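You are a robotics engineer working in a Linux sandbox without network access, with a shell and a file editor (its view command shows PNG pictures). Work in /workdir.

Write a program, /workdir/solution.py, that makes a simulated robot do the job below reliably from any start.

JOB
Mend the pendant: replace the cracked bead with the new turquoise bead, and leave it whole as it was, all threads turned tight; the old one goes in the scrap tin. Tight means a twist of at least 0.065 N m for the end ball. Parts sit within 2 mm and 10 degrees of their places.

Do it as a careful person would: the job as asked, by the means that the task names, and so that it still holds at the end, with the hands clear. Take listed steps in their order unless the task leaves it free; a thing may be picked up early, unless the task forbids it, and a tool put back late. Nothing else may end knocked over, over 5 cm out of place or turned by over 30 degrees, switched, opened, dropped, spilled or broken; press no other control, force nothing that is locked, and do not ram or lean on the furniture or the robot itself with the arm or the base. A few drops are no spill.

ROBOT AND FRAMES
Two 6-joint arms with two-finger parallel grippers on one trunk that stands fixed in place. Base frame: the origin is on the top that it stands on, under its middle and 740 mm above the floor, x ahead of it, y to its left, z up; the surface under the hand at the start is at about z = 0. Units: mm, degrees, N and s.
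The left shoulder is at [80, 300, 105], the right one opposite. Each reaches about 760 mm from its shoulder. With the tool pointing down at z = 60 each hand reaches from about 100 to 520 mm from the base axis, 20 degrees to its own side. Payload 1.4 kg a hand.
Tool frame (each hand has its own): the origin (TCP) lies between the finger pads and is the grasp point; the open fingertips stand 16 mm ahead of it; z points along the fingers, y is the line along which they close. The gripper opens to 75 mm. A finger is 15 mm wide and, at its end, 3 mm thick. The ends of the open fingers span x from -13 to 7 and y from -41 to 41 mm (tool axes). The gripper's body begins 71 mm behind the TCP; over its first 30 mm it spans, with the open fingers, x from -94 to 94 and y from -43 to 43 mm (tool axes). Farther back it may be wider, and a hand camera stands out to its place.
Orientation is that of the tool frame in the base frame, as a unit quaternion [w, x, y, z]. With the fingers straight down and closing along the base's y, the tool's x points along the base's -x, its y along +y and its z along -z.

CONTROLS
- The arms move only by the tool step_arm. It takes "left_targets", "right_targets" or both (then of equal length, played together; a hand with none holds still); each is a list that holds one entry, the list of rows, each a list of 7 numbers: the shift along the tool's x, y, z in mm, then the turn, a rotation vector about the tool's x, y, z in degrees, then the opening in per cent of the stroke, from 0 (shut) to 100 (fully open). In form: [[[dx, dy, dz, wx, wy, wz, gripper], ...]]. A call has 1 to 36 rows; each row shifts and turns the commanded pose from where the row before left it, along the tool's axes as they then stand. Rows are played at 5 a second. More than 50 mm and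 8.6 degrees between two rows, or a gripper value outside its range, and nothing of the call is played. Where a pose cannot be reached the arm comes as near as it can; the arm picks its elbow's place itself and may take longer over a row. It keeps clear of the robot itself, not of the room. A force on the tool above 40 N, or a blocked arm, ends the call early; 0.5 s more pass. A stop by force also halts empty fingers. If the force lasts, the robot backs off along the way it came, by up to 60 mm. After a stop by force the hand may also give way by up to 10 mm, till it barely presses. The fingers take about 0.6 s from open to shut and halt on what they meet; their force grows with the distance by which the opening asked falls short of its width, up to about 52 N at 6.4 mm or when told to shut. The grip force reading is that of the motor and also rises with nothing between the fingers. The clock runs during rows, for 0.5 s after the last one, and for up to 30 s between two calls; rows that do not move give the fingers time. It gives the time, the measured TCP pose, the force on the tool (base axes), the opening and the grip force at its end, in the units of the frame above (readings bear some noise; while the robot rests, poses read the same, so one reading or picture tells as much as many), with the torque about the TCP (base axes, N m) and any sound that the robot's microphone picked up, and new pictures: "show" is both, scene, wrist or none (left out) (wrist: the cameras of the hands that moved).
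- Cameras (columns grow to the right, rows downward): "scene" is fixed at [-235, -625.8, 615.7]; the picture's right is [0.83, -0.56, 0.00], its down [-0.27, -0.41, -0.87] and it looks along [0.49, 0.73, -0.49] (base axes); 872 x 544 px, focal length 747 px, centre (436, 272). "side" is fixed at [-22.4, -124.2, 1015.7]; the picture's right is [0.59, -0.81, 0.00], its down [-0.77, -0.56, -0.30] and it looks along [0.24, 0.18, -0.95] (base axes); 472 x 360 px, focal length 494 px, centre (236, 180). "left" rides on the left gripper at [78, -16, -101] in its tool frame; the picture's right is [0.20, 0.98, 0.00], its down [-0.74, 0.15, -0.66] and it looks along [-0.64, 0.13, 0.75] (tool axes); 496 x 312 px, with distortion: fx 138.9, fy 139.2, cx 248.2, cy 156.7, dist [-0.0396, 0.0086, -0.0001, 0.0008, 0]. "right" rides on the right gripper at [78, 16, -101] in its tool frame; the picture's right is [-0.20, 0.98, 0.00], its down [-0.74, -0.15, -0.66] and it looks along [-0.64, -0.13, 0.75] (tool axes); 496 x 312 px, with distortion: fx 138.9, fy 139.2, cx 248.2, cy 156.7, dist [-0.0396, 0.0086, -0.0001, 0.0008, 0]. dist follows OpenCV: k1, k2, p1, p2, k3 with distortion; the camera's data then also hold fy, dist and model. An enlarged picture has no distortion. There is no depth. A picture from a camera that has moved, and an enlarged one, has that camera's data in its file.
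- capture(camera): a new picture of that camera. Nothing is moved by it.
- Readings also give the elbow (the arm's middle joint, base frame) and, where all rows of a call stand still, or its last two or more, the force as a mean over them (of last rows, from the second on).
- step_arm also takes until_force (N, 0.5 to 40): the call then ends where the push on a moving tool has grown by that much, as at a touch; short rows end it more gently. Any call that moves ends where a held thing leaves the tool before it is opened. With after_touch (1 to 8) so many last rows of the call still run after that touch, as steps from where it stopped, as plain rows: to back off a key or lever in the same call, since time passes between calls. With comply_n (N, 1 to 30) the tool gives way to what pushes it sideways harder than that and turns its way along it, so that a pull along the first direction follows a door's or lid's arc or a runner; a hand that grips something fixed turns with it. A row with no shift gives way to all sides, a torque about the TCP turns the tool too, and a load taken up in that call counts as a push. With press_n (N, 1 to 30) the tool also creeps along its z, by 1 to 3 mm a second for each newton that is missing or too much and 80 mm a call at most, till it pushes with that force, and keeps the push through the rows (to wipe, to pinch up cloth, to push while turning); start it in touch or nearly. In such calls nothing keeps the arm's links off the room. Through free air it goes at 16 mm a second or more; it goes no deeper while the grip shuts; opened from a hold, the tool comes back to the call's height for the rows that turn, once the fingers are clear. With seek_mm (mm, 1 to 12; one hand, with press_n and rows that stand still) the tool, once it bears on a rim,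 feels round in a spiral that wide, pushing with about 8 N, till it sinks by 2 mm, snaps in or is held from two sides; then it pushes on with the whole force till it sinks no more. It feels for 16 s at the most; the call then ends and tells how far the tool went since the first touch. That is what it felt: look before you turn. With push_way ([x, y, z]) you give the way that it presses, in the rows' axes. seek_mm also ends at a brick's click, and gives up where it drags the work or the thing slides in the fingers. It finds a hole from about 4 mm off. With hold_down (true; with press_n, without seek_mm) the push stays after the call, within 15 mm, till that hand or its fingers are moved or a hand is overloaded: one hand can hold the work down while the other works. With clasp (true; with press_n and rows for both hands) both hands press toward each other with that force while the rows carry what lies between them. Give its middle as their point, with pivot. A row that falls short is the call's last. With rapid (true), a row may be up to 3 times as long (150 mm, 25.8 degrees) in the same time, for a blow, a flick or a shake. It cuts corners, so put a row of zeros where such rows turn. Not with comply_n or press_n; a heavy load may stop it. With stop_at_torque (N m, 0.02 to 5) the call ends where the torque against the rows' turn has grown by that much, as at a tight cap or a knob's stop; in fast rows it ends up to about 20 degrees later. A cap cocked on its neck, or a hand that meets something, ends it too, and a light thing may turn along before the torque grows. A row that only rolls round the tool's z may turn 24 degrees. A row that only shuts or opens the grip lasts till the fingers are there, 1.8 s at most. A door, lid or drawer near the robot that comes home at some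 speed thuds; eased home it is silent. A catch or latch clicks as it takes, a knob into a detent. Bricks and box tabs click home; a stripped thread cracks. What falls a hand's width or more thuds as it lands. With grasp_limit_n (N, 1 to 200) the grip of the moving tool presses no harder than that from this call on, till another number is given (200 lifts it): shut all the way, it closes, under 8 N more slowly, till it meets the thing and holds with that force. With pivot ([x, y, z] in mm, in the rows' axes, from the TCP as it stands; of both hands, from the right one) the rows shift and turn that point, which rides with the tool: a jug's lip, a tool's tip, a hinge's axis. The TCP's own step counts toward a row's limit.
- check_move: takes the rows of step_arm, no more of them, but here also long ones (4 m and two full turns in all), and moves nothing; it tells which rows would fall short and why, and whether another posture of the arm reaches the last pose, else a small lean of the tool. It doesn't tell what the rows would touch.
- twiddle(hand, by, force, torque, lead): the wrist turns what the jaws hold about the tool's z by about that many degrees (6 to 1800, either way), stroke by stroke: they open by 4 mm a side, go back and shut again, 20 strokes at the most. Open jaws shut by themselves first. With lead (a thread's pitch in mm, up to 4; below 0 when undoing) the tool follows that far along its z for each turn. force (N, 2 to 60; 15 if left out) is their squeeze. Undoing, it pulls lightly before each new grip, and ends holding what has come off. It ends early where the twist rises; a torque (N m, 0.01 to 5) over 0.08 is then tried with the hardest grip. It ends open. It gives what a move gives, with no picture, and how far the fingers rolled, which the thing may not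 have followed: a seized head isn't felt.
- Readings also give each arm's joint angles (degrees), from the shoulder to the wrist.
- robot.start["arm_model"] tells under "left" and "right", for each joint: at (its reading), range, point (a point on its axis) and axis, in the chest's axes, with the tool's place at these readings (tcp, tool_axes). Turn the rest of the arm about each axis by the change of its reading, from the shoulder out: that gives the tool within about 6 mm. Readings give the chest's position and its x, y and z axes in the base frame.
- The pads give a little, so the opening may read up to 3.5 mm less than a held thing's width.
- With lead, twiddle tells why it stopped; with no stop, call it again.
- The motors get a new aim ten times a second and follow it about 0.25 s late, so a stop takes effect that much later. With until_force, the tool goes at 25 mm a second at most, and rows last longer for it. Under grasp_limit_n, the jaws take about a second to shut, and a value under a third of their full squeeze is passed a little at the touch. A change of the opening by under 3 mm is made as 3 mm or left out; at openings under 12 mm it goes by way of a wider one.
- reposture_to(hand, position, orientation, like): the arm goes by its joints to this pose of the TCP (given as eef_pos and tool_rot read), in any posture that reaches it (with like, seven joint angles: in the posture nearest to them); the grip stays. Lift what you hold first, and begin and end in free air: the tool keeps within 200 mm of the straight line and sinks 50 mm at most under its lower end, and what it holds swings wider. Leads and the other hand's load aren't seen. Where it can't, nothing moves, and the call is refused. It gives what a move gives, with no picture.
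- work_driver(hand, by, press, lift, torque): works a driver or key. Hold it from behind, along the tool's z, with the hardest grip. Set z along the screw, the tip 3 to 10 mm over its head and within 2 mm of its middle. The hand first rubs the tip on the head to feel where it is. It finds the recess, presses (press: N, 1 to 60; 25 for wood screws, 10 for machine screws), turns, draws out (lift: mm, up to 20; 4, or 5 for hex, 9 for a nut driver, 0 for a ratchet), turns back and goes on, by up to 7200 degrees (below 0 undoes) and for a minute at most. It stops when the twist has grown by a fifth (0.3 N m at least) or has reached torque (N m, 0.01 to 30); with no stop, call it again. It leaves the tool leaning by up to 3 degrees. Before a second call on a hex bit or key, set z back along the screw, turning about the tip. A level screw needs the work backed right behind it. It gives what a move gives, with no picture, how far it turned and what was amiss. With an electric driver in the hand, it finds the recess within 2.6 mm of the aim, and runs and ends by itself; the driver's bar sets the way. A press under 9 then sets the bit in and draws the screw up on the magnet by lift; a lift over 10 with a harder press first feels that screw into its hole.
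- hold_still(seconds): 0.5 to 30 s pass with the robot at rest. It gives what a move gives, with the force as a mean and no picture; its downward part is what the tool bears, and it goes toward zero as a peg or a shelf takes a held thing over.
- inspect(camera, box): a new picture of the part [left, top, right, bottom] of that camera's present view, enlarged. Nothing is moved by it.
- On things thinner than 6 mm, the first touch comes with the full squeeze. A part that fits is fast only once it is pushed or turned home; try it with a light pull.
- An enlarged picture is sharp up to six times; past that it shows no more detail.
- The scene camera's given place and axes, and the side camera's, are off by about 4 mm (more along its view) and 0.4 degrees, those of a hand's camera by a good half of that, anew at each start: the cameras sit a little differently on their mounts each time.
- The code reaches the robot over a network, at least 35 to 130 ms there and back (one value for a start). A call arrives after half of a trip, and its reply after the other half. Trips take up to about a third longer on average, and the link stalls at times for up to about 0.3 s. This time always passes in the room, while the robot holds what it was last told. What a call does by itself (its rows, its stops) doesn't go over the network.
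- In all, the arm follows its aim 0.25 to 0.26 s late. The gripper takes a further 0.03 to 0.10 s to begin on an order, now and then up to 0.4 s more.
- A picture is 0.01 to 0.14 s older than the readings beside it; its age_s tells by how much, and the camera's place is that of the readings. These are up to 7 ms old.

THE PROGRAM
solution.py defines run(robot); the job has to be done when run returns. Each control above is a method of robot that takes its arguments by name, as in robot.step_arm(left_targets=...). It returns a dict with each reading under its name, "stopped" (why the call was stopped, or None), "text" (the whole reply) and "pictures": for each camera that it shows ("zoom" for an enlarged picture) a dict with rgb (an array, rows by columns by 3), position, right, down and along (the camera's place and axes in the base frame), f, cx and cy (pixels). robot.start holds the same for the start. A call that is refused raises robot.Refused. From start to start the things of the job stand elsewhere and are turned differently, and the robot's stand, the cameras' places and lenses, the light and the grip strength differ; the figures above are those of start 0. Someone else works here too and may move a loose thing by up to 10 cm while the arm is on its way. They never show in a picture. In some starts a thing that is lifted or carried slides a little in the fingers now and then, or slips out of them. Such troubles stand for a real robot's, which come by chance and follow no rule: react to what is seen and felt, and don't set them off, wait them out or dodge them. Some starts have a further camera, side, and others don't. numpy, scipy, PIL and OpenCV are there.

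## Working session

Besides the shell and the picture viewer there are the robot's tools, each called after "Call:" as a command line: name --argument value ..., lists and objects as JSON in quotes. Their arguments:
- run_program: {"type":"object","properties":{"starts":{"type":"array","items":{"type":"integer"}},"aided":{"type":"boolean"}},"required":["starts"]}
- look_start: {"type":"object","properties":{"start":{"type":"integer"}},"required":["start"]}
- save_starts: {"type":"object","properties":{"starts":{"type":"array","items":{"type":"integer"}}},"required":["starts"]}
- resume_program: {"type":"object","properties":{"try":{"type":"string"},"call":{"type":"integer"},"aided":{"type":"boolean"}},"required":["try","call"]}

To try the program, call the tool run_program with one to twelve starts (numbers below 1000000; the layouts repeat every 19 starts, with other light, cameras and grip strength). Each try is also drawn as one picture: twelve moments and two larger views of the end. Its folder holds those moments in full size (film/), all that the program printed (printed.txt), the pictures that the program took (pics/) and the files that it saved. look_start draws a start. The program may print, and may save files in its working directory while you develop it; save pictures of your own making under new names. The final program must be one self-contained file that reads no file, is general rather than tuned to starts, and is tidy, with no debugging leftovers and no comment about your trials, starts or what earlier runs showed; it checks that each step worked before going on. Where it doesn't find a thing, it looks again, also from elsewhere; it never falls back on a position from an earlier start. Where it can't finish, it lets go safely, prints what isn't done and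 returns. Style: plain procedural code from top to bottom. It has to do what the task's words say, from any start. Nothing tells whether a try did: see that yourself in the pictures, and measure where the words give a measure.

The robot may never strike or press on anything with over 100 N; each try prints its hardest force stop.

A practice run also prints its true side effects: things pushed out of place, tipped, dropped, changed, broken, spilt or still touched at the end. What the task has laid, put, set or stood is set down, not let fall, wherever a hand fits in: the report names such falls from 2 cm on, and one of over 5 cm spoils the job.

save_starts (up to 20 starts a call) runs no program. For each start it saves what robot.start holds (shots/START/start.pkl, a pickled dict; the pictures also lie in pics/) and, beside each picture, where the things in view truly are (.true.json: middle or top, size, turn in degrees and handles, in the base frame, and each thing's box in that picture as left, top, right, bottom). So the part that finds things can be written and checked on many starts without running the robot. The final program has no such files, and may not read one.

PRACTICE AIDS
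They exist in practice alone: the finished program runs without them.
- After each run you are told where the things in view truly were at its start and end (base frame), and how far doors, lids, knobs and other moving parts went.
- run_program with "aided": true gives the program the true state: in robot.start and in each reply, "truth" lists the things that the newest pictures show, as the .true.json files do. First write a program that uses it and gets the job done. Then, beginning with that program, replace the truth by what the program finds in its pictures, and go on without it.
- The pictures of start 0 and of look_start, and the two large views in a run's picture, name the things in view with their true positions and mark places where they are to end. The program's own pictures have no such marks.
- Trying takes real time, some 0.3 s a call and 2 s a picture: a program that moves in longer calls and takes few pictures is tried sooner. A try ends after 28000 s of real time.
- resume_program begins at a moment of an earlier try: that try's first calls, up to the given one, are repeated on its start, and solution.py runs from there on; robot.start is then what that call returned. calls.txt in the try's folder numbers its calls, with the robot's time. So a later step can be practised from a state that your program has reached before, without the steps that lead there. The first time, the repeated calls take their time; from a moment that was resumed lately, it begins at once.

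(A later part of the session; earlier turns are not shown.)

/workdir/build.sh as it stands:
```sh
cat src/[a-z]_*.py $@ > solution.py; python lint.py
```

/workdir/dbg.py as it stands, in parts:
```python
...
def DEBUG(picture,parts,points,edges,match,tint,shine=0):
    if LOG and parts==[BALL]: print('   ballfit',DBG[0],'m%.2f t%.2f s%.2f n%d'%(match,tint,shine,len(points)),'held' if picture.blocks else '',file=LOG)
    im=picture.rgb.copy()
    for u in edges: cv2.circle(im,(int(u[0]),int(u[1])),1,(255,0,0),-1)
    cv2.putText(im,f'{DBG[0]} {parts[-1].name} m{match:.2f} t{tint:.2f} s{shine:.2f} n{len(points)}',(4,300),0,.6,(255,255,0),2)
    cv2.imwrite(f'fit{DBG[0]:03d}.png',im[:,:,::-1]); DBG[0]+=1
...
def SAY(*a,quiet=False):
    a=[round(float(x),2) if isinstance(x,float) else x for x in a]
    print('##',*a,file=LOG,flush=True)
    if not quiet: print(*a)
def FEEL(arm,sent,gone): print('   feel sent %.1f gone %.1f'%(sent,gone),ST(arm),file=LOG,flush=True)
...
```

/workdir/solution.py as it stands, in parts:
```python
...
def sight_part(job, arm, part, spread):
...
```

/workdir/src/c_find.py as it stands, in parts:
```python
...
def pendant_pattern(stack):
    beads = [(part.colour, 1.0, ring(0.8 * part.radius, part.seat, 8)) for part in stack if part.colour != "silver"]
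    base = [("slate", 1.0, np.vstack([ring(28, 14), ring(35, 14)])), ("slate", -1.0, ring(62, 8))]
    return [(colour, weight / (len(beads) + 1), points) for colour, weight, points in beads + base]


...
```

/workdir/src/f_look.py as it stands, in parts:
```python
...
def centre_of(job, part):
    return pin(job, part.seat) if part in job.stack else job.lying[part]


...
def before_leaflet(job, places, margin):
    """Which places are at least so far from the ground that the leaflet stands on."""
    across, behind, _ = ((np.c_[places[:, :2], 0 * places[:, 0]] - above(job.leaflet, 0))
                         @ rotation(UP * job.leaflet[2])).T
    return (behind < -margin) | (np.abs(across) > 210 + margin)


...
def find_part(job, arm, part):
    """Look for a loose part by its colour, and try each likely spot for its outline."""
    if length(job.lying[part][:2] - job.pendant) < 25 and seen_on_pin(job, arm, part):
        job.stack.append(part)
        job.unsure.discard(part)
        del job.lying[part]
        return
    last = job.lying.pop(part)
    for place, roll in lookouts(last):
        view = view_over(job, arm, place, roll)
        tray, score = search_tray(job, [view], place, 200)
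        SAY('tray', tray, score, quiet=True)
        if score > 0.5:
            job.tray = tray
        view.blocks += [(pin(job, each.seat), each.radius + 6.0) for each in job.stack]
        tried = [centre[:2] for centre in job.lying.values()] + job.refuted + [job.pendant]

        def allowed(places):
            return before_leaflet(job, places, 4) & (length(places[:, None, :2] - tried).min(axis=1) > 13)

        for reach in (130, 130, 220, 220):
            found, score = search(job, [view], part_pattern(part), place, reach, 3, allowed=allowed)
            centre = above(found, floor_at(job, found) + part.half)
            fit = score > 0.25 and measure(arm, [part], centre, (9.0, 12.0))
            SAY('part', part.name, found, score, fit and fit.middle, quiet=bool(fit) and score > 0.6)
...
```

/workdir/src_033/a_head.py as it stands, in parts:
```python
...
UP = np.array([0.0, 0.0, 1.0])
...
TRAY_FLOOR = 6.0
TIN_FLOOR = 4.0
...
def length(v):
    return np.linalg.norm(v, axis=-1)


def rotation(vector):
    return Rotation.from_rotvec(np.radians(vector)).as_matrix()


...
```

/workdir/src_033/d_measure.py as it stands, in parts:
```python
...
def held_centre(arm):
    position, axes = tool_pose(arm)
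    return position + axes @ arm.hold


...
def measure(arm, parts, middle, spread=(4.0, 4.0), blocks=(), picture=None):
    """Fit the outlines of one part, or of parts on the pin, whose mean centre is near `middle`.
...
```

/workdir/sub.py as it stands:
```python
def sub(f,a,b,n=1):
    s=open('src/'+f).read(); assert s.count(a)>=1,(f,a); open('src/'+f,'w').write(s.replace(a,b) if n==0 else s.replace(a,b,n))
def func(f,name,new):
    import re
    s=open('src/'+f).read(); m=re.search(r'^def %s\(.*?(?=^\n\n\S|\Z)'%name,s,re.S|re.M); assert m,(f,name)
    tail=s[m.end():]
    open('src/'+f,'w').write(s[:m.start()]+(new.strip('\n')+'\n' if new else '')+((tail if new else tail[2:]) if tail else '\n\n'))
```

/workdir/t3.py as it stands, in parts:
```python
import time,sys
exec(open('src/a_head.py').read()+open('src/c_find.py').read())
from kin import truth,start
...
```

```bash
cd /workdir && cat src/g_act.py src/h_job.py; cat dbg.py dbg2.py; cat sub.py
```

```text
# ---------------------------------------------------------------- taking and placing parts

BEAD_SQUEEZE = 25.0
FINGERTIPS = np.array([[7.0, 0.0, 14.5], [-7.0, 0.0, 14.5]])


def grip_depth(part, lean):
    """How far ahead of the tool's origin a part's centre is held: the fingertips end just above its foot."""
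    tilt = np.radians(lean)
    return max(FINGERTIPS[0, 2] - (part.half - 1.7 - FINGERTIPS[0, 0] * np.sin(tilt)) / np.cos(tilt), 7.5)


def open_gap(part):
    return 2 * part.radius + 14


def open_round(arm, part):
    arm.held = None
    set_fingers(arm, open_gap(part))


def close_on(arm, part, squeeze):
    set_fingers(arm, 0, grasp_limit_n=squeeze)
    if not grips(arm, part):
        open_round(arm, part)
        raise Setback("the fingers missed the " + part.name)


def lift(arm, rise, pace):
    position, axes = tool_pose(arm)
    line_to(arm, position + UP * rise, axes, pace)


def seen_hold(arm, height=None):
    """Where the camera sees the held part, in the tool's axes.

    If its height isn't known, its distance is the median of what was thought, of what its size
    tells, and of where the line of sight passes midway between the fingers.
    """
    fit = measure(arm, [arm.held], held_centre(arm), (4.0, 0.0))
    SAY('no hold fit', quiet=bool(fit))
    if not fit:
        return arm.hold
    position, axes = tool_pose(arm)
    lens = (fit.picture.position - position) @ axes
    sight = (fit.middle - fit.picture.position) @ axes
    if height is None:
        hold = lens + sight * np.median([(arm.hold[2] - lens[2]) / sight[2], 1.0, -lens[1] / sight[1]])
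    else:
        hold = (at_height(fit, height) - position) @ axes
    SAY('hold', arm.held.name, height, hold, 'was', arm.hold, 'size', (lens + sight)[2], 'y', (lens - sight * lens[1] / sight[1])[2], arm.gap, quiet=height is not None or abs(hold[2] - arm.hold[2]) < 2)
    return hold if abs(hold[1]) < 0.8 else arm.hold


def away_from_rims(job, arm, centre, position, axes):
    """A shift along the fingers' width that lets them come down beside a part with room to spare."""
    spheres, level = obstacles(job, arm, centre), unit(above(axes[:, 0], 0))
    return max((shift * level for shift in (0, -4, 4, -8, 8)),
               key=lambda aside: min(clearance(arm, spheres, position + aside, axes, arm.gap), 10.0))


def touch_floor(job, arm, part):
    """With the open fingers round a loose part, feel for what it lies on."""
    if feel(arm, -25, 4.5):
        raise Setback("the %s isn't as high as it seemed" % part.name)
    relax(arm)
    position, axes = tool_pose(arm)
    SAY('floor', (position + FINGERTIPS @ axes.T)[:, 2].min(), job.lying[part][2] - part.half, quiet=True)
    job.lying[part][2] = (position + FINGERTIPS @ axes.T)[:, 2].min() + part.half
    lift(arm, 7, 3.0)
    fit = sight_part(job, arm, part, (5.0, 4.0))
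    SAY('by size', part.name, fit.middle - job.lying[part], quiet=True)


def take(job, arm, part):
    """Grip a part from above and lift it clear."""
    open_round(arm, part)
    centre, on_pin = centre_of(job, part), part in job.stack
    job.unsure.add("pendant" if on_pin else part)
    roll, lean, room = choose_grip(job, arm, centre, grip_depth(part, job.lean), arm.gap, np.arange(job.lean, 43, 2.5))
    if room < -10:
        job.refuted.append(centre[:2])
        raise Setback("the %s is out of reach" % part.name)
    axes = hand_axes(arm, centre, roll, lean)
    behind = -grip_depth(part, lean) * axes[:, 2]
    aside = 0.0 if on_pin else away_from_rims(job, arm, centre, centre + behind, axes)
    top = max(centre[2] + 27, PIN_TOP + 14) if on_pin else centre[2] + 34
    travel(job, arm, above(centre, top) + behind, roll, lean)
    for rise, spread in ((16.0, (9.0, 8.0)), (8.0, (3.0, 4.0))):
        sight_part(job, arm, part, spread)
        line_to(arm, centre_of(job, part) + UP * rise + behind + aside, axes, 4.0)
    if not on_pin:
        touch_floor(job, arm, part)
    for _ in range(3):
        line_to(arm, centre_of(job, part) + behind, tool_pose(arm)[1], 3.0)
        sight_part(job, arm, part, (2.0, 4.0))
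        settle_at(arm, centre_of(job, part) + behind, axes, 0.7)
        SAY('take', part.name, roll, lean, room, centre_of(job, part), quiet=True)
        close_on(arm, part, BEAD_SQUEEZE)
        position, tool_axes = tool_pose(arm)
        arm.held, arm.hold, arm.lean = part, (centre_of(job, part) - position) @ tool_axes, lean
        arm.hold = seen_hold(arm, part.seat if on_pin else None)
        if on_pin:
            job.stack.remove(part)
            job.unsure.remove("pendant")
            return lift(arm, PIN_TOP + 12 + part.half - part.seat, 2.5)
        if arm.hold[2] < grip_depth(part, lean) + 3:
            del job.lying[part]
            job.unsure.remove(part)
            return lift(arm, 30, 6.0)
        job.lying[part] = held_centre(arm)
        open_round(arm, part)
    raise Setback("the fingers don't get down round the " + part.name)


def free_spot(job, arm):
    """A bare place on the table near the pendant, where the hand has room."""
    spheres = obstacles(job, arm)
    places = grid(np.arange(110, 520, 15), np.arange(-300, 301, 15), [0])
    room = length(places[:, None, :2] - spheres[spheres[:, 2] < 60, :2]).min(axis=1)
    reach = length(places[:, :2] - arm.points[0][:2])
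    costs = (length(places[:, :2] - job.pendant) - 3 * np.minimum(room, 55) + 0.5 * np.abs(reach - 300)
             - 1.5 * np.minimum(length(places), 210))
    allowed = ((room > 30) & before_leaflet(job, places, 70)
               & (length(places[:, None, :2] - [job.tray[:2], job.tin[:2]]).min(axis=1) > 70))
    for place in places[allowed][np.argsort(costs[allowed])]:
        if choose_grip(job, arm, above(place, 7), 11.0, 36.0, [arm.lean])[2] > 12:
            return place
    raise Setback("there is no free place on the table")


def hover_over(job, arm, place, floor):
    """Carry the held part to a little above a place; gives the tool's axes."""
    centre = above(place, floor + arm.held.half)
    roll, lean, _ = choose_grip(job, arm, centre, arm.hold[2], open_gap(arm.held), [arm.lean])
    axes = hand_axes(arm, centre, roll, lean)
    travel(job, arm, centre + UP * 35 - axes @ arm.hold, roll, lean)
    return axes


def put_down(job, arm, place, floor, axes):
    part, centre, arm.hold = arm.held, above(place, floor + arm.held.half), seen_hold(arm)
    line_to(arm, centre + UP * 8 - axes @ arm.hold, axes, 5.0)
    feel(arm, -25, 4.5)
    relax(arm)
    SAY('down', part.name, held_centre(arm) - centre, quiet=True)
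    job.lying[part] = held_centre(arm)
    open_round(arm, part)
    lift(arm, 30, 6.0)
    sight_part(job, arm, part, (6.0, 8.0))


def set_on_pin(job, arm, roll, is_on):
    """Lower the held part onto the pin until `is_on`, told how deep it went, agrees; gives the tool's axes.

    A part that comes to rest on the pin's end is at a known height, which shows better how it's held.
    """
    part, axes = arm.held, hand_axes(arm, pin(job, 0), roll, arm.lean)
    touch = PIN_TOP + part.half
    travel(job, arm, pin(job, touch + 18) - axes @ arm.hold, roll, arm.lean)
    sight_pendant(job, arm, (6.0, 8.0))
    arm.hold = seen_hold(arm)
    for aside in ([0, 0, 0], [0, 0, 0], [1.4, 0, 0], [-1.4, 0, 0], [0, 1.2, 0], [0, -1.2, 0]):
        line_to(arm, pin(job, touch + 4) + axes @ (aside - arm.hold), axes, 4.0)
        sight_pendant(job, arm)
        settle_at(arm, pin(job, touch + 4) + axes @ (aside - arm.hold), axes, 0.35)
        feel(arm, -11)
        if part is not BALL and 1 < touch - held_centre(arm)[2] < 4:
            feel(arm, -4, 2.0)
        relax(arm)
        depth = touch - held_centre(arm)[2]
        SAY('pin', part.name, aside, (held_centre(arm) - pin(job, touch)) @ axes, quiet=depth > 4 and not any(aside))
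        resting = seen_hold(arm, touch) if depth < (1.2 if part is BALL else 4) else arm.hold
        if is_on(depth):
            return axes
        arm.hold = resting
        line_to(arm, above(held_centre(arm), touch + 5) - axes @ arm.hold, axes, 3.0)
    raise Setback("the %s doesn't go onto the pin" % part.name)


# ---------------------------------------------------------------- the thread

SWING = 100.0
BALL_DEPTH = 11.2    # keeps the fingertips off the bead below
BALL_SQUEEZE = 35.0
TIGHT = 0.115    # N m as read, which includes the wrist's friction


def stroke_path(job, arm, turn, rise, shares):
    """Joint angles that turn the hand clockwise about the pin."""
    position, axes = tool_pose(arm)
    turns = [rotation(-UP * turn * share) for share in shares]
    return joint_path(arm, [(pin(job, rise * share) + matrix @ (position - pin(job, 0)), matrix @ axes)
                            for share, matrix in zip(shares, turns)])


def stroke(job, arm, turn, rise=0.0):
    follow(arm, stroke_path(job, arm, turn, rise, eased(int(abs(turn) / 4.5) + 2)))


def stroke_lean(job, arm):
    """The least lean with which the wrist can swing both ways over the pin."""
    def cost(lean):
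        return lean + 3 * max(posture(arm, pin(job, 139), hand_axes(arm, pin(job, 0), roll, lean))[1]
                              for roll in np.linspace(-SWING, SWING, 9))
    return min(np.arange(0.0, 11.0, 2.0), key=cost)


def reach_round_ball(job, arm, roll):
    open_round(arm, BALL)
    axes = hand_axes(arm, pin(job, 0), roll, job.lean)
    travel(job, arm, pin(job, BALL.seat + 16) - BALL_DEPTH * axes[:, 2], roll, job.lean)
    sight_pendant(job, arm, (6.0, 8.0))


def grip_ball(job, arm, height, roll, squeeze):
    """Take hold of the ball on its thread; the open fingers are round it already."""
    axes = hand_axes(arm, pin(job, 0), roll, job.lean)
    sight_pendant(job, arm)
    target = pin(job, height) - BALL_DEPTH * axes[:, 2]
    line_to(arm, target, axes, 3.0)
    settle_at(arm, target, axes, 0.7)
    close_on(arm, BALL, squeeze)


def unscrew_ball(job, arm):
    """Turn the ball back stroke by stroke, until it follows a light pull."""
    reach_round_ball(job, arm, SWING)
    job.ball_loose = True
    for _ in range(16):
        grip_ball(job, arm, BALL.seat, SWING, BALL_SQUEEZE)
        height = tool_pose(arm)[0][2]
        stroke(job, arm, -2 * SWING, 0.3)
        if feel(arm, 5):
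            SAY('off', _, quiet=_ == 7)
            job.stack.remove(BALL)
            arm.held, arm.hold, arm.lean = BALL, UP * (height - BALL.seat - 0.8), job.lean
            return lift(arm, 12, 4.0)
        relax(arm)
        stroke(job, arm, 12, height - tool_pose(arm)[0][2])
        open_round(arm, BALL)
        stroke(job, arm, 2 * SWING - 12, 2.0)
    raise Setback("the end ball doesn't come off")


def start_thread(job, arm):
    """Set the ball on the pin and turn it until it withstands a pull."""
    def caught(depth):
        if not 0 < depth < 6:
            return False
        stroke(job, arm, 2 * SWING, -1.5)
        relax(arm)
        if not feel(arm, 5):
            return True
        lift(arm, 4, 3.0)
        stroke(job, arm, -2 * SWING)
        return False

    set_on_pin(job, arm, -SWING, caught)
    relax(arm)
    job.stack.append(BALL)
    open_round(arm, BALL)
    lift(arm, 12, 4.0)


def turn_until_tight(job, arm):
    """One stroke in small steps, as a single reading of the twist is too noisy; gives its turn and if it got tight."""
    shares, twists = np.arange(1, 61) / 60, []
    targets = np.array(stroke_path(job, arm, 2 * SWING, -1.2, shares)) - arm.offset
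    aims = led_aims(arm, targets)
    for first in range(0, len(targets), 2):
        play_aims(arm, aims[first:first + 3], targets[first:first + 2])
        twists.append(arm.reply[arm.side + "_torque"][2])
        job.twist = np.mean(twists[-4:])
        if sum(twists[-4:]) > 4 * TIGHT:
            SAY('tight', len(twists), np.array(twists[-10:]), arm.reply[arm.side + "_grip_force"], TR(arm.robot, 'end', 'pen'), quiet=True)
            return 2 * SWING * shares[first + 1], True
    SAY('screw', np.array(twists), TR(arm.robot, 'end', 'pen'), quiet=True)
    return 2 * SWING, False


def tighten_ball(job, arm):
    """Turn on until the twist is reached twice, from two separate grips.  The fingers slip before it's too much."""
    reach_round_ball(job, arm, -SWING)
    reached = 0
    for count in range(14):
        height = BALL.seat + max(1.8 - 0.27 * count, 0.0)
        grip_ball(job, arm, height, -SWING, BALL_SQUEEZE + 5 + 3 * max(count - 8, 0))
        turn, tight = turn_until_tight(job, arm)
        reached += tight
        relax(arm)
        open_round(arm, BALL)
        if reached == 2:
            return lift(arm, 20, 4.0)
        stroke(job, arm, -turn, 2.0)
    raise Setback("the end ball doesn't get tight")


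# ---------------------------------------------------------------- the job

def lay_on_table(job, arm):
    place = free_spot(job, arm)
    put_down(job, arm, place, 0.0, hover_over(job, arm, place, 0.0))


def set_aside(job, arm, part):
    if part not in job.stack:
        return
    if part is BALL:
        unscrew_ball(job, arm)
    else:
        take(job, arm, part)
    lay_on_table(job, arm)


def scrap(job, arm, part):
    take(job, arm, part)
    for _ in range(3):
        find_tin(job, arm)
        axes = hover_over(job, arm, job.tin, TIN_FLOOR)
        place, score = search_tin(job, [hand_picture(arm)], job.tin, 40)
        SAY('tin again', place - job.tin, score, quiet=score > 0.5 and length((place - job.tin)[:2]) < 15)
        if score > 0.3 and length((place - job.tin)[:2]) < 20:
            job.tin = place
            return put_down(job, arm, job.tin, TIN_FLOOR, axes)
    raise Setback("the scrap tin isn't where it was")


def thread_on(job, arm, part):
    if part not in job.stack:
        take(job, arm, part)
        roll = choose_grip(job, arm, pin(job, part.seat), arm.hold[2], open_gap(part), [arm.lean])[0]
        axes = set_on_pin(job, arm, roll, lambda depth: depth > 4)
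        line_to(arm, above(held_centre(arm), part.seat + 3) - axes @ arm.hold, axes, 2.5)
        feel(arm, -10)
        relax(arm)
        SAY('seat', part.name, held_centre(arm) - pin(job, part.seat), quiet=abs(held_centre(arm)[2] - part.seat) < 2.5)
        job.stack.append(part)
        open_round(arm, part)
        lift(arm, PIN_TOP + 12 - part.seat, 5.0)
    sight_pendant(job, arm)


def screw_on(job, arm, part):
    if part not in job.stack:
        take(job, arm, part)
        start_thread(job, arm)
    tighten_ball(job, arm)
    lift(arm, 12, 6.0)
    if not measure_stack(job, arm, job.stack, (4.0, 4.0)):
        job.unsure.add("pendant")
        raise Setback("the pendant doesn't look whole")


def recover(job, arm):
    """After a setback: note what was dropped, and get the hand clear."""
    part, arm.held = arm.held, None
    relax(arm)
    if part:
        set_fingers(arm, 0)
    if part and grips(arm, part):
        arm.held = part
    else:
        set_fingers(arm, open_gap(NEW))
        if part:
            job.lying[part] = above(held_centre(arm), part.half)
            job.unsure.add(part)
    lift(arm, max(TRAVEL_HEIGHT - 10 - tool_pose(arm)[0][2], 1.0), 5.0)


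def withdraw(job, arm):
    """Set down what is held and take the hand away from the pendant."""
    for _ in range(3):
        try:
            recover(job, arm)
            if arm.held:
                lay_on_table(job, arm)
            view_over(job, arm, job.pendant + 70 * unit(arm.points[0][:2] - job.pendant))
            return
        except Setback as setback:
            print("Setback:", setback)


def carry_out(job, arm, step, part):
    """Do one step, looking again after each setback; gives whether it worked."""
    for attempt in range(5):
        try:
            if attempt:
                recover(job, arm)
            if "pendant" in job.unsure:
                get_bearings(job, arm)
            if arm.held:
                lay_on_table(job, arm)
            if part in job.unsure:
                find_part(job, arm, part)
            step(job, arm, part)
            return True
        except Setback as setback:
            print("Setback:", setback)
            SAY(arm.reply['time'], arm.gap, tool_pose(arm)[0], TR(arm.robot, part.name[:3]))
    return False


def run(robot):
    job = SimpleNamespace(
        arms={side: make_arm(robot, side) for side in ("left", "right")}, stack=[ONYX, SPACER, CRACKED, AMBER, BALL],
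        lying={}, unsure={"pendant"}, refuted=[], leaflet=None, tray=None, tin=None, clamp=None, calibrated=False,
        ball_loose=False)
    arm = first_look(job, robot)
    steps = [(set_aside, BALL), (set_aside, AMBER), (scrap, CRACKED), (thread_on, NEW), (thread_on, AMBER),
             (screw_on, BALL)]
    while steps and carry_out(job, arm, *steps[0]):
        del steps[0]
    withdraw(job, arm)
    if steps:
        print("Not done:", "; ".join("%s the %s" % (step.__name__.replace("_", " "), part.name) for step, part in steps))
    else:
        print("The pendant is mended; the twist read at the end ball was %.2f N m." % job.twist)


import pickle
np.set_printoptions(precision=2,suppress=True,linewidth=200)
DBG=[0]
def DEBUG(picture,parts,points,edges,match,tint,shine=0):
    if LOG and parts==[BALL]: print('   ballfit',DBG[0],'m%.2f t%.2f s%.2f n%d'%(match,tint,shine,len(points)),'held' if picture.blocks else '',file=LOG)
    im=picture.rgb.copy()
    for u in edges: cv2.circle(im,(int(u[0]),int(u[1])),1,(255,0,0),-1)
    cv2.putText(im,f'{DBG[0]} {parts[-1].name} m{match:.2f} t{tint:.2f} s{shine:.2f} n{len(points)}',(4,300),0,.6,(255,255,0),2)
    cv2.imwrite(f'fit{DBG[0]:03d}.png',im[:,:,::-1]); DBG[0]+=1
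def TR(robot,*names):
    if 'truth' not in robot.start: return ''
    r=robot.capture(camera='scene'); T={t['name']:t for t in r.get('truth',[]) if 'centre' in t}
    return ' '.join(f"{k[:5]}{tuple(map(int,v['centre']))}y{int(v['yaw'])}t{v['tilt']}" for k,v in T.items() if k[:3] in names)
def ST(arm): r=arm.reply; return f"F{r[arm.side+'_ft_force']} Tz{r[arm.side+'_torque'][2]} gap{arm.gap} g{r[arm.side+'_grip_force']}"
_play=play_aims; LOG=open('moves.txt','w') if __import__('os').getcwd()!='/workdir' else None
def play_aims(arm,aims,passed=(),**o):
    import inspect as I
    try: _play(arm,aims,passed,**o)
    finally:
        r=arm.reply; who='<'.join(f.function for f in I.stack()[1:6] if f.function not in ('follow','run','play_aims','carry_out'))
        ex=[l[:150] for l in r['text'].split('\n') if not l.startswith(('left_','right_','chest','time','truth','left joints','right joints'))]
        a=forward(arm,aims[-1]+arm.offset)[0]; p=tool_pose(arm)[0]
        print(r['time'],who,len(aims)-1,'p',p,'aim-p',a-p,'slack',arm.slack,'j6 %.0f'%arm.motors[5],ST(arm),ex or '',file=LOG,flush=True)
def SAY(*a,quiet=False):
    a=[round(float(x),2) if isinstance(x,float) else x for x in a]
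    print('##',*a,file=LOG,flush=True)
    if not quiet: print(*a)
def FEEL(arm,sent,gone): print('   feel sent %.1f gone %.1f'%(sent,gone),ST(arm),file=LOG,flush=True)
_search=search; SN=[0]
def search(job,pictures,pattern,around,reach,step,turns=(0.0,),allowed=None):
    r=_search(job,pictures,pattern,around,reach,step,turns,allowed)
    if LOG:
        name='leaflet' if pattern is LEAFLET else 'tray' if pattern is TRAY else 'tin' if pattern is TIN else pattern[0][0]
        SAY('search',SN[0],name,len(pictures),r[0],r[1],quiet=True)
        pickle.dump(dict(leaflet=job.leaflet,pics=[{k:v for k,v in vars(p).items() if k!='layers'} for p in pictures] if name!='leaflet' and (len(pictures)<3 or name=='tray') else None,around=around,r=r),open(f's{SN[0]:02d}_{name}.pkl','wb')); SN[0]+=1
    return r
CMD={}
_rows=rows_through
def track(arm,aims):
    if arm.side not in CMD:
        r=arm.robot.start; CMD[arm.side]=[np.array(r[arm.side+'_eef_pos']),Rotation.from_quat(np.roll(r[arm.side+'_tool_rot'],-1)).as_matrix()]
    c=CMD[arm.side]
    for row in _rows(arm,aims)[arm.side+'_targets'][0]:
        c[0]=c[0]+c[1]@row[:3]; c[1]=c[1]@rotation(row[3:6])
_play2=play_aims
def play_aims(arm,aims,passed=(),**o):
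    track(arm,aims)
    try: _play2(arm,aims,passed,**o)
    finally:
        c=CMD[arm.side]; j=arm.motors.copy()
        for _ in range(30):
            p,R,J=forward(arm,j); j=j+np.clip(np.linalg.solve(J.T@J+1e-5*np.eye(6),J.T@np.r_[c[0]-p,rotation_vector(c[1]@R.T)]),-3,3)
        print('      q',arm.motors.round(1),'cmd-q',j-arm.motors,'cmd-p',c[0]-forward(arm,arm.motors)[0],file=LOG,flush=True)
_take=take; DONE=[]
def take(job,arm,part):
    rng=np.random.default_rng(int(abs(arm.offset[1])*1e4))
    if part in job.lying and part not in DONE and (part is BALL or rng.random()<0.4):
        DONE.append(part); c=job.lying.pop(part); sp=obstacles(job,arm); job.lying[part]=c
        for _ in range(100):
            a=rng.uniform(0,6.283); p=c+rng.uniform(55,100)*np.array([np.cos(a),np.sin(a),0])
            if length(sp[sp[:,2]<60,:2]-p[:2]).min()>30 and before_leaflet(job,p[None],50)[0] and length(p[:2])>110 and floor_at(job,p)==floor_at(job,c) and length(p[:2]-arm.points[0][:2])<540:
                job.lying[part]=p; SAY('FAKE',part.name,c,p); break
    return _take(job,arm,part)
def sub(f,a,b,n=1):
    s=open('src/'+f).read(); assert s.count(a)>=1,(f,a); open('src/'+f,'w').write(s.replace(a,b) if n==0 else s.replace(a,b,n))
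def func(f,name,new):
    import re
    s=open('src/'+f).read(); m=re.search(r'^def %s\(.*?(?=^\n\n\S|\Z)'%name,s,re.S|re.M); assert m,(f,name)
    tail=s[m.end():]
    open('src/'+f,'w').write(s[:m.start()]+(new.strip('\n')+'\n' if new else '')+((tail if new else tail[2:]) if tail else '\n\n'))
```

```bash
cd /workdir && for d in runs/035_*; do echo $d; grep -h "^## hold\|^## no hold\|^## pin " $d/moves.txt | cut -c1-140; done | head -230
```

```text
runs/035_start33
## no hold fit
## hold end ball None [-0.11  0.   10.32] was [0.   0.   9.84] size 11.6 y 10.32 12.1
## no hold fit
## hold amber bead 112.0 [0.22 0.02 7.99] was [-0.09  0.67  7.99] size 9.45 y 7.82 17.2
## no hold fit
## hold amber bead None [-0.11  0.    8.28] was [0.22 0.02 7.99] size 10.76 y 8.28 17.2
## no hold fit
## hold cracked bead 94.5 [ 0.5  -0.04  6.42] was [0.35 0.1  6.42] size 8.82 y 6.66 21.1
## no hold fit
## hold cracked bead None [0.1  0.   6.98] was [ 0.5  -0.04  6.42] size 8.82 y 6.98 21.1
## no hold fit
## hold turquoise bead None [-0.2  -1.45  8.14] was [-0.72 -0.56  8.04] size 8.14 y 18.94 21.4
## no hold fit
## hold turquoise bead None [-0.96  0.    8.56] was [-0.72 -0.56  8.04] size 9.71 y 8.56 21.4
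## pin turquoise bead [0, 0, 0] [0.72 0.34 9.  ]
## no hold fit
## hold amber bead None [0.45 0.   7.77] was [ 0.32 -0.66  7.13] size 8.94 y 7.77 17.9
## no hold fit
## hold amber bead None [0.39 0.06 7.77] was [0.45 0.   7.77] size 8.01 y 7.38 17.9
## pin amber bead [0, 0, 0] [0.46 0.37 8.45]
## no hold fit
## hold end ball None [-0.24  0.03 11.31] was [-0.38 -0.06 11.31] size 12.53 y 11.09 12.5
## no hold fit
## hold end ball None [ 0.12  0.01 11.31] was [-0.24  0.03 11.31] size 18.04 y 11.21 12.5
## pin end ball [0, 0, 0] [0.47 0.36 2.88]
runs/035_start34
## no hold fit
## hold end ball None [-0.56  0.04 11.36] was [ 0.    0.   11.36] size 11.71 y 11.13 12.2
## no hold fit
## hold amber bead 112.0 [0.29 0.   8.55] was [ 0.01 -0.07  8.55] size 9.93 y 8.53 17.7
## no hold fit
## hold amber bead None [0.21 0.04 8.55] was [0.29 0.   8.55] size 11.03 y 8.27 17.7
## no hold fit
## hold cracked bead 94.5 [1.79 0.08 8.41] was [1.5  0.35 8.41] size 9.94 y 7.87 21.4
## no hold fit
## hold cracked bead None [1.63 0.02 8.34] was [1.79 0.08 8.41] size 8.34 y 8.23 21.4
## no hold fit
## hold turquoise bead None [-1.14  0.    8.26] was [-0.64  0.76  7.46] size 9.89 y 8.26 21.8
## no hold fit
## hold turquoise bead None [-1.27  0.    8.49] was [-1.14  0.    8.26] size 10.07 y 8.49 21.8
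## pin turquoise bead [0, 0, 0] [0.89 0.08 6.81]
## no hold fit
## hold amber bead None [0.36 0.   7.82] was [-0.09  0.    7.79] size 9.04 y 7.82 17.7
## no hold fit
## hold amber bead None [0.35 0.03 7.82] was [0.36 0.   7.82] size 8.67 y 7.61 17.7
## pin amber bead [0, 0, 0] [ 0.72 -0.13  8.1 ]
## no hold fit
## hold end ball None [-0.24  0.11 10.63] was [-0.34  0.18 10.63] size 10.84 y 9.95 12.9
## no hold fit
## hold end ball None [ 5.53  0.35 10.63] was [-0.24  0.11 10.63] size 24.85 y 8.37 12.9
## pin end ball [0, 0, 0] [-0.27 -2.84  5.18]
## pin end ball [0, 0, 0] [-0.46 -2.85  5.32]
## pin end ball [1.4, 0, 0] [ 0.66 -0.53  0.44]
## no hold fit
## hold end ball 130.7 [ 7.52 -0.8  10.14] was [ 5.53  0.35 10.63] size 9.66 y 15.61 12.9
## pin end ball [-1.4, 0, 0] [-1.87 -1.9   5.2 ]
## pin end ball [0, 1.2, 0] [-1.14  1.04  4.93]
## pin end ball [0, -1.2, 0] [-0.39 -3.48  5.04]
## no hold fit
## hold end ball None [ 6.44  1.24 10.63] was [ 5.53  0.35 10.63] size 16.92 y 3.07 12.9
## no hold fit
## hold end ball None [-1.64  0.1   9.49] was [-1.07  0.38  9.49] size 9.92 y 8.84 12.9
## no hold fit
## hold end ball None [-2.52  0.2   9.49] was [-1.64  0.1   9.49] size 17.95 y 8.24 12.6
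## pin end ball [0, 0, 0] [-0.38 -0.22  3.04]
runs/035_start35
## no hold fit
## hold end ball None [-0.48  0.    9.59] was [ 0.   0.  10.2] size 8.79 y 9.59 12.2
## no hold fit
## hold amber bead 112.0 [0.2  0.   7.91] was [-0.08  0.06  7.91] size 9.88 y 7.89 17.3
## no hold fit
## hold amber bead None [0.12 0.03 7.91] was [0.2  0.   7.91] size 9.9 y 7.72 17.3
## no hold fit
## hold cracked bead 94.5 [-0.03  0.05  6.72] was [-0.17  0.3   6.72] size 6.49 y 6.37 21.4
## no hold fit
## hold cracked bead None [-0.07  0.26  6.72] was [-0.03  0.05  6.72] size 7.47 y 4.89 21.4
## no hold fit
## hold turquoise bead None [-0.47  0.    7.89] was [-0.19 -0.35  7.12] size 9.19 y 7.89 21.4
## no hold fit
## hold turquoise bead None [-0.5   0.    7.99] was [-0.47  0.    7.89] size 9.14 y 7.99 21.4
## pin turquoise bead [0, 0, 0] [ 0.27 -0.14  6.45]
## no hold fit
## hold amber bead None [0.55 0.   9.53] was [ 0.99 -0.73  8.91] size 11.23 y 9.53 17.3
## no hold fit
## hold amber bead None [0.59 0.01 9.53] was [0.55 0.   9.53] size 11.02 y 9.46 17.3
## pin amber bead [0, 0, 0] [ 0.45 -0.76  9.29]
## no hold fit
## hold end ball None [-0.31  0.06  9.01] was [-0.32 -0.01  9.01] size 9.09 y 8.57 12.5
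## no hold fit
## hold end ball None [-0.29  0.    8.86] was [-0.31  0.06  9.01] size 8.6 y 8.86 12.5
## pin end ball [0, 0, 0] [-0.03 -0.51  3.38]
runs/035_start36
## no hold fit
## hold end ball None [-0.58  0.23 10.71] was [ 0.    0.   11.04] size 10.71 y 9.18 12.2
## no hold fit
## hold amber bead 112.0 [-0.55  0.21  8.02] was [-0.28  0.08  8.02] size 7.96 y 6.67 17.7
## no hold fit
## hold amber bead None [-0.47  0.26  8.02] was [-0.55  0.21  8.02] size 8.18 y 6.36 17.7
## no hold fit
## hold cracked bead 94.5 [0.59 0.3  7.96] was [0.5  0.05 7.96] size 7.53 y 6.06 21.4
## no hold fit
## hold cracked bead None [1.38 0.   6.71] was [0.59 0.3  7.96] size 6.71 y 6.69 21.4
## no hold fit
## hold turquoise bead None [-0.68  0.    7.82] was [-0.36 -0.58  7.49] size 8.62 y 7.82 21.4
## no hold fit
## hold turquoise bead None [-1.08  0.    8.2 ] was [-0.68  0.    7.82] size 10.38 y 8.2 21.4
## pin turquoise bead [0, 0, 0] [ 1.07 -0.1   8.55]
## no hold fit
## hold amber bead None [-2.01  0.    6.4 ] was [-2.56 -1.33  6.6 ] size 5.22 y 6.4 17.5
## no hold fit
## hold amber bead None [-2.    0.04  6.4 ] was [-2.01  0.    6.4 ] size 9.36 y 6.14 17.5
## pin amber bead [0, 0, 0] [-1.09  0.41 -1.33]
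## no hold fit
## hold amber bead 133.0 [-2.89  0.22  7.71] was [-2.    0.04  6.4 ] size 8.68 y 6.29 17.5
## pin amber bead [0, 0, 0] [ 0.34 -0.36  6.77]
## no hold fit
## hold end ball None [-0.27  0.09 10.25] was [-0.16  0.15 10.25] size 10.32 y 9.67 12.2
## no hold fit
## hold end ball None [-0.89 -0.1  11.64] was [-0.27  0.09 10.25] size 11.64 y 12.3 12.2
## pin end ball [0, 0, 0] [-0.44  0.57  4.04]
runs/035_start37
## no hold fit
## hold end ball None [-1.05  0.42 10.44] was [ 0.    0.   10.44] size 17.1 y 7.39 12.5
## no hold fit
## hold amber bead 112.0 [0.36 0.12 9.92] was [0.51 0.16 9.91] size 10.65 y 9.0 17.2
## no hold fit
## hold amber bead None [0.37 0.11 9.92] was [0.36 0.12 9.92] size 10.45 y 9.08 17.2
## no hold fit
## hold cracked bead 94.5 [0.08 0.21 8.07] was [0.06 0.39 8.07] size 8.61 y 6.58 21.1
## no hold fit
## hold cracked bead None [0.91 0.   7.65] was [0.08 0.21 8.07] size 7.37 y 7.65 21.1
## no hold fit
## hold turquoise bead None [-0.03  0.    7.34] was [-0.72 -0.42  7.43] size 7.21 y 7.34 21.4
## no hold fit
## hold turquoise bead None [-0.29  0.   10.78] was [-0.03  0.    7.34] size 14.48 y 10.78 21.1
## pin turquoise bead [0, 0, 0] [0.58 0.72 8.61]
## no hold fit
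## hold amber bead None [-0.4   0.    8.69] was [-0.66  0.14  7.95] size 9.82 y 8.69 17.8
## no hold fit
## hold amber bead None [-1.34  0.    9.19] was [-0.4   0.    8.69] size 9.77 y 9.19 17.8
## pin amber bead [0, 0, 0] [ 0.09 -0.57  8.04]
## no hold fit
## hold end ball None [ 0.71  0.   10.64] was [-0.02 -0.52 10.26] size 10.95 y 10.64 12.5
## no hold fit
## hold end ball None [ 0.66 -0.03 10.64] was [ 0.71  0.   10.64] size 10.21 y 10.83 12.5
## pin end ball [0, 0, 0] [ 0.42 -1.04  2.44]
runs/035_start38
## no hold fit
## hold end ball None [-1.55  0.32 10.93] was [ 0.    0.   11.07] size 10.93 y 8.98 12.0
## no hold fit
## hold amber bead 112.0 [0.59 0.09 8.89] was [0.33 0.14 8.89] size 10.4 y 8.35 17.2
## no hold fit
## hold amber bead None [0.54 0.07 8.89] was [0.59 0.09 8.89] size 11.32 y 8.48 17.2
## no hold fit
## hold cracked bead 94.5 [-0.17  0.04  7.24] was [-0.24  0.42  7.24] size 8.73 y 7.01 21.2
## no hold fit
## hold cracked bead None [-0.11  0.02  6.88] was [-0.17  0.04  7.24] size 6.88 y 6.77 21.2
## no hold fit
## hold turquoise bead None [0.45 0.   7.91] was [0.21 0.33 7.32] size 9.07 y 7.91 21.5
## no hold fit
## hold turquoise bead None [0.25 0.05 7.91] was [0.45 0.   7.91] size 10.17 y 7.59 21.5
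## pin turquoise bead [0, 0, 0] [-1.79  0.83 -1.19]
## no hold fit
## hold turquoise bead 134.5 [-1.07  0.37  9.76] was [0.25 0.05 7.91] size 10.3 y 7.52 21.5
## pin turquoise bead [0, 0, 0] [1.08 0.96 8.24]
## no hold fit
## hold amber bead None [-0.33  0.    7.6 ] was [-0.69 -0.25  7.56] size 8.82 y 7.6 17.5
## no hold fit
## hold amber bead None [-0.6   0.05  7.6 ] was [-0.33  0.    7.6 ] size 11.04 y 7.29 17.5
## pin amber bead [0, 0, 0] [ 0.34 -0.05  9.48]
## no hold fit
## hold end ball None [ 0.95  0.02 10.59] was [ 0.51 -0.26 10.59] size 11.18 y 10.48 12.5
## no hold fit
## hold end ball None [ 0.84  0.16 10.59] was [ 0.95  0.02 10.59] size 10.69 y 9.58 12.2
## pin end ball [0, 0, 0] [0.79 0.38 2.94]
runs/035_start41
## no hold fit
## hold end ball None [-1.78 -0.32 10.62] was [ 0.    0.   10.62] size 17.99 y 8.49 12.2
## no hold fit
## hold amber bead 112.0 [ 0.59 -0.17  8.51] was [ 0.75 -0.03  8.51] size 9.9 y 7.38 17.8
## no hold fit
## hold amber bead None [ 0.56 -0.14  8.51] was [ 0.59 -0.17  8.51] size 10.03 y 7.58 17.8
## no hold fit
## hold cracked bead 94.5 [-0.16 -0.14  6.67] was [-0.13  0.34  6.66] size 8.59 y 5.72 21.5
## no hold fit
## hold cracked bead None [-0.14 -0.06  6.67] was [-0.16 -0.14  6.67] size 7.93 y 6.29 21.5
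## no hold fit
## hold turquoise bead None [-0.46  0.   10.39] was [ 0.23 -0.65 10.25] size 10.54 y 10.39 21.4
## no hold fit
## hold turquoise bead None [-0.37 -0.18 10.39] was [-0.46  0.   10.39] size 12.91 y 9.16 21.4
## pin turquoise bead [0, 0, 0] [-0.52  0.23 -1.26]
## no hold fit
## hold turquoise bead 134.5 [-1.37 -0.13 11.64] was [-0.37 -0.18 10.39] size 10.36 y 10.75 21.4
## pin turquoise bead [0, 0, 0] [-0.36 -0.58  8.66]
## no hold fit
## hold amber bead None [-0.64  0.15  7.2 ] was [-0.51  0.63  7.18] size 7.2 y 8.23 17.8
## no hold fit
## hold amber bead None [-1.23  0.    8.04] was [-0.64  0.15  7.2 ] size 12.11 y 8.04 17.8
## pin amber bead [0, 0, 0] [0.13 0.09 8.  ]
## no hold fit
## hold end ball None [-1.92 -0.07 10.42] was [-1.24 -0.22 10.42] size 11.02 y 9.94 12.6
## no hold fit
## hold end ball None [-1.97 -0.06 10.42] was [-1.92 -0.07 10.42] size 10.45 y 10.0 12.6
## pin end ball [0, 0, 0] [0.92 0.14 2.02]
runs/035_start42
## no hold fit
## hold end ball None [-0.98  0.3  10.16] was [ 0.    0.   10.16] size 16.36 y 8.25 12.2
## no hold fit
## hold amber bead 112.0 [-0.21  0.1   8.  ] was [-0.28 -0.31  8.  ] size 8.43 y 7.38 17.8
## no hold fit
## hold amber bead None [-0.61 -0.06  8.  ] was [-0.21  0.1   8.  ] size 6.91 y 8.4 17.8
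## no hold fit
## hold cracked bead 94.5 [0.73 0.17 5.63] was [ 0.07 -0.15  5.67] size 7.57 y 4.56 21.8
## no hold fit
## hold cracked bead None [0.69 0.2  5.63] was [0.73 0.17 5.63] size 7.52 y 4.37 21.8
## no hold fit
## hold turquoise bead None [-0.98  0.06  9.73] was [ 0.09 -0.43  9.73] size 9.76 y 9.33 21.8
## no hold fit
## hold turquoise bead None [-1.2   0.22  9.73] was [-0.98  0.06  9.73] size 12.14 y 8.32 21.8
## pin turquoise bead [0, 0, 0] [-3.87  0.26 -0.47]
## no hold fit
## hold turquoise bead 134.5 [-4.62  0.94 14.63] was [-1.2   0.22  9.73] size 11.8 y 8.62 21.8
## pin turquoise bead [0, 0, 0] [ 5.34 -0.42  5.97]
## no hold fit
## hold amber bead None [-0.37  0.    9.68] was [0.25 0.14 9.75] size 7.81 y 9.68 17.8
## no hold fit
## hold amber bead None [-0.9  -0.02 10.1 ] was [-0.37  0.    9.68] size 10.1 y 10.24 17.8
## pin amber bead [0, 0, 0] [ 0.95 -0.14 10.06]
## no hold fit
```

```bash
cd /workdir && cp -r src src_035 && python - <<'E'
from sub import *
sub('g_act.py','np.cos(tilt), 7.5)','np.cos(tilt), 8.0)')
sub('g_act.py','fit = measure(arm, [arm.held], held_centre(arm), (4.0, 0.0))\n    SAY(\'no hold fit\', quiet=bool(fit))\n','fit = measure(arm, [arm.held], held_centre(arm), (2.8, 0.0))\n    SAY(\'hold fit\', bool(fit), quiet=bool(fit))\n')
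sub('g_act.py','(centre_of(job, part) - position) @ tool_axes, lean','(centre_of(job, part) - position) @ tool_axes * [1, 0, 1], lean')
sub('g_act.py','''    for aside in ([0, 0, 0], [0, 0, 0], [1.4, 0, 0], [-1.4, 0, 0], [0, 1.2, 0], [0, -1.2, 0]):
''','''    for aside in PIN_TRIES:
''')
sub('g_act.py','''FINGERTIPS = np.array([[7.0, 0.0, 14.5], [-7.0, 0.0, 14.5]])
''','''FINGERTIPS = np.array([[7.0, 0.0, 14.5], [-7.0, 0.0, 14.5]])
PIN_TRIES = [[0, 0, 0], [0, 0, 0], [1.4, 0, 0], [-1.4, 0, 0], [0, 1.2, 0], [0, -1.2, 0], [2.8, 0, 0], [-2.8, 0, 0]]
''')
func('f_look.py','floor_at','''
def over(thing, half_sizes, places):
    """Which places lie in a thing's rectangle."""
    return (np.abs((places[..., :2] - thing[:2]) @ rotation(UP * thing[2])[:2, :2]) < half_sizes).all(axis=-1)


def floor_at(job, place):
    return TRAY_FLOOR if over(job.tray, [70, 60], place) else TIN_FLOOR if over(job.tin, [44, 44], place) else 0.0
''')
sub('f_look.py','''        def allowed(places):
            return before_leaflet(job, places, 4) & (length(places[:, None, :2] - tried).min(axis=1) > 13)

        for reach in (130, 130, 220, 220):
''','''        def allowed(places):
            return (before_leaflet(job, places, 4) & ~over(job.clamp, [45, 35], places)
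                    & (length(places[:, None, :2] - feet).min(axis=1) > 65)
                    & (length(places[:, None, :2] - tried).min(axis=1) > 13))

        for reach in (130, 130, 130, 130, 220, 220):
''')
sub('f_look.py','''    last = job.lying.pop(part)
''','''    last, feet = job.lying.pop(part), [[0, 0]] + [each.points[0][:2] for each in job.arms.values()]
''')
sub('f_look.py',"+ job.refuted + [job.pendant]","+ job.refuted")
sub('c_find.py','''    beads = [(part.colour''','''    rings = [(part.colour''')
sub('c_find.py','(len(beads) + 1), points) for colour, weight, points in beads + base]','(len(rings) + 1), points) for colour, weight, points in rings + base]')
E
sh build.sh dbg.py dbg2.py; python lint.py -u; cat lint.py; grep -n "clamp" src/*.py | head -20
```

```text
long 287
long 1078
long 1303
long 1443
long 1452
long 1455
long 1460
long 1461
long 1467
long 1468
long 1470
long 1480
long 1482
long 1488
long 1499
long 1500
long 1508
import ast,sys,builtins,inspect,importlib
src=open('solution.py').read(); tree=ast.parse(src)
import solution
defs={n.name:n for n in tree.body if isinstance(n,ast.FunctionDef)}
for f in defs.values():
    local={a.arg for n in ast.walk(f) if isinstance(n,(ast.FunctionDef,ast.Lambda)) for a in n.args.args+n.args.kwonlyargs+[x for x in (n.args.vararg,n.args.kwarg) if x]}
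    stores={n.id for n in ast.walk(f) if isinstance(n,ast.Name) and isinstance(n.ctx,ast.Store)}
    local|=stores|{n.name for n in ast.walk(f) if isinstance(n,(ast.FunctionDef,ast.ExceptHandler)) and n is not f}|{(a.asname or a.name) for n in ast.walk(f) if isinstance(n,ast.Import) for a in n.names}
    loads={n.id for n in ast.walk(f) if isinstance(n,ast.Name) and isinstance(n.ctx,ast.Load)}
    for n in loads-local:
        if not hasattr(solution,n) and not hasattr(builtins,n): print('undefined',n,'in',f.name)
    if '-u' in sys.argv:
        for n in (stores|{a.arg for a in f.args.args})-loads-{'_'}: print('unused',n,'in',f.name)
    for n in local&set(defs):
        if any(isinstance(c,ast.Call) and getattr(c.func,'id','')==n for c in ast.walk(f)) or '-u' in sys.argv: print('shadows',n,'in',f.name)
    for c in ast.walk(f):
        if isinstance(c,ast.Call) and isinstance(c.func,ast.Name) and c.func.id in defs and c.func.id not in local and not any(isinstance(a,ast.Starred) for a in c.args):
            try: inspect.signature(getattr(solution,c.func.id)).bind(*c.args,**{k.arg:0 for k in c.keywords if k.arg})
            except TypeError as e: print('bad call',c.func.id,'line',c.lineno,e)
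if '-u' in sys.argv:
    allloads={n.id for n in ast.walk(tree) if isinstance(n,ast.Name) and isinstance(n.ctx,ast.Load)}
    for n in list(defs)+[t.id for a in tree.body if isinstance(a,ast.Assign) for t in a.targets if isinstance(t,ast.Name)]:
        if n not in allloads and n!='run': print('unused global',n)
    for i,l in enumerate(src.split('\n')):
        if len(l)>120: print('long',i+1)
src/e_plan.py:32:                          (job.clamp, frame(44, 34, 12, 20))):
src/f_look.py:136:    job.clamp = search(job, views, CLAMP, job.pendant, 0, 2, np.arange(0, 180, 10.0))[0]
src/f_look.py:137:    SAY('clamp', job.clamp, job.pendant, quiet=True)
src/f_look.py:204:            return (before_leaflet(job, places, 4) & ~over(job.clamp, [45, 35], places)
src/h_job.py:109:        lying={}, unsure={"pendant"}, refuted=[], leaflet=None, tray=None, tin=None, clamp=None, calibrated=False,
```

```bash
cd /workdir && cat > final.sh <<'E'
cat src/[a-z]_*.py | grep -v '^ *\(DEBUG\|SAY\|FEEL\)(' | python -c "
import sys
s=sys.stdin.read().replace('    fit = sight_part(job, arm, part, (5.0, 4.0))','    sight_part(job, arm, part, (5.0, 4.0))')
open('solution.py','w').write(s.rstrip('\n')+'\n')"
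python lint.py -u
E
sh final.sh; wc solution.py; awk 'length>120{print NR": "$0}' solution.py; grep -n "return fit$" solution.py
sh build.sh dbg.py dbg2.py
```

```text
long 1419
 1421  8019 65101 solution.py
1419:         print("Not done:", "; ".join("%s the %s" % (step.__name__.replace("_", " "), part.name) for step, part in steps))
842:    return fit
```

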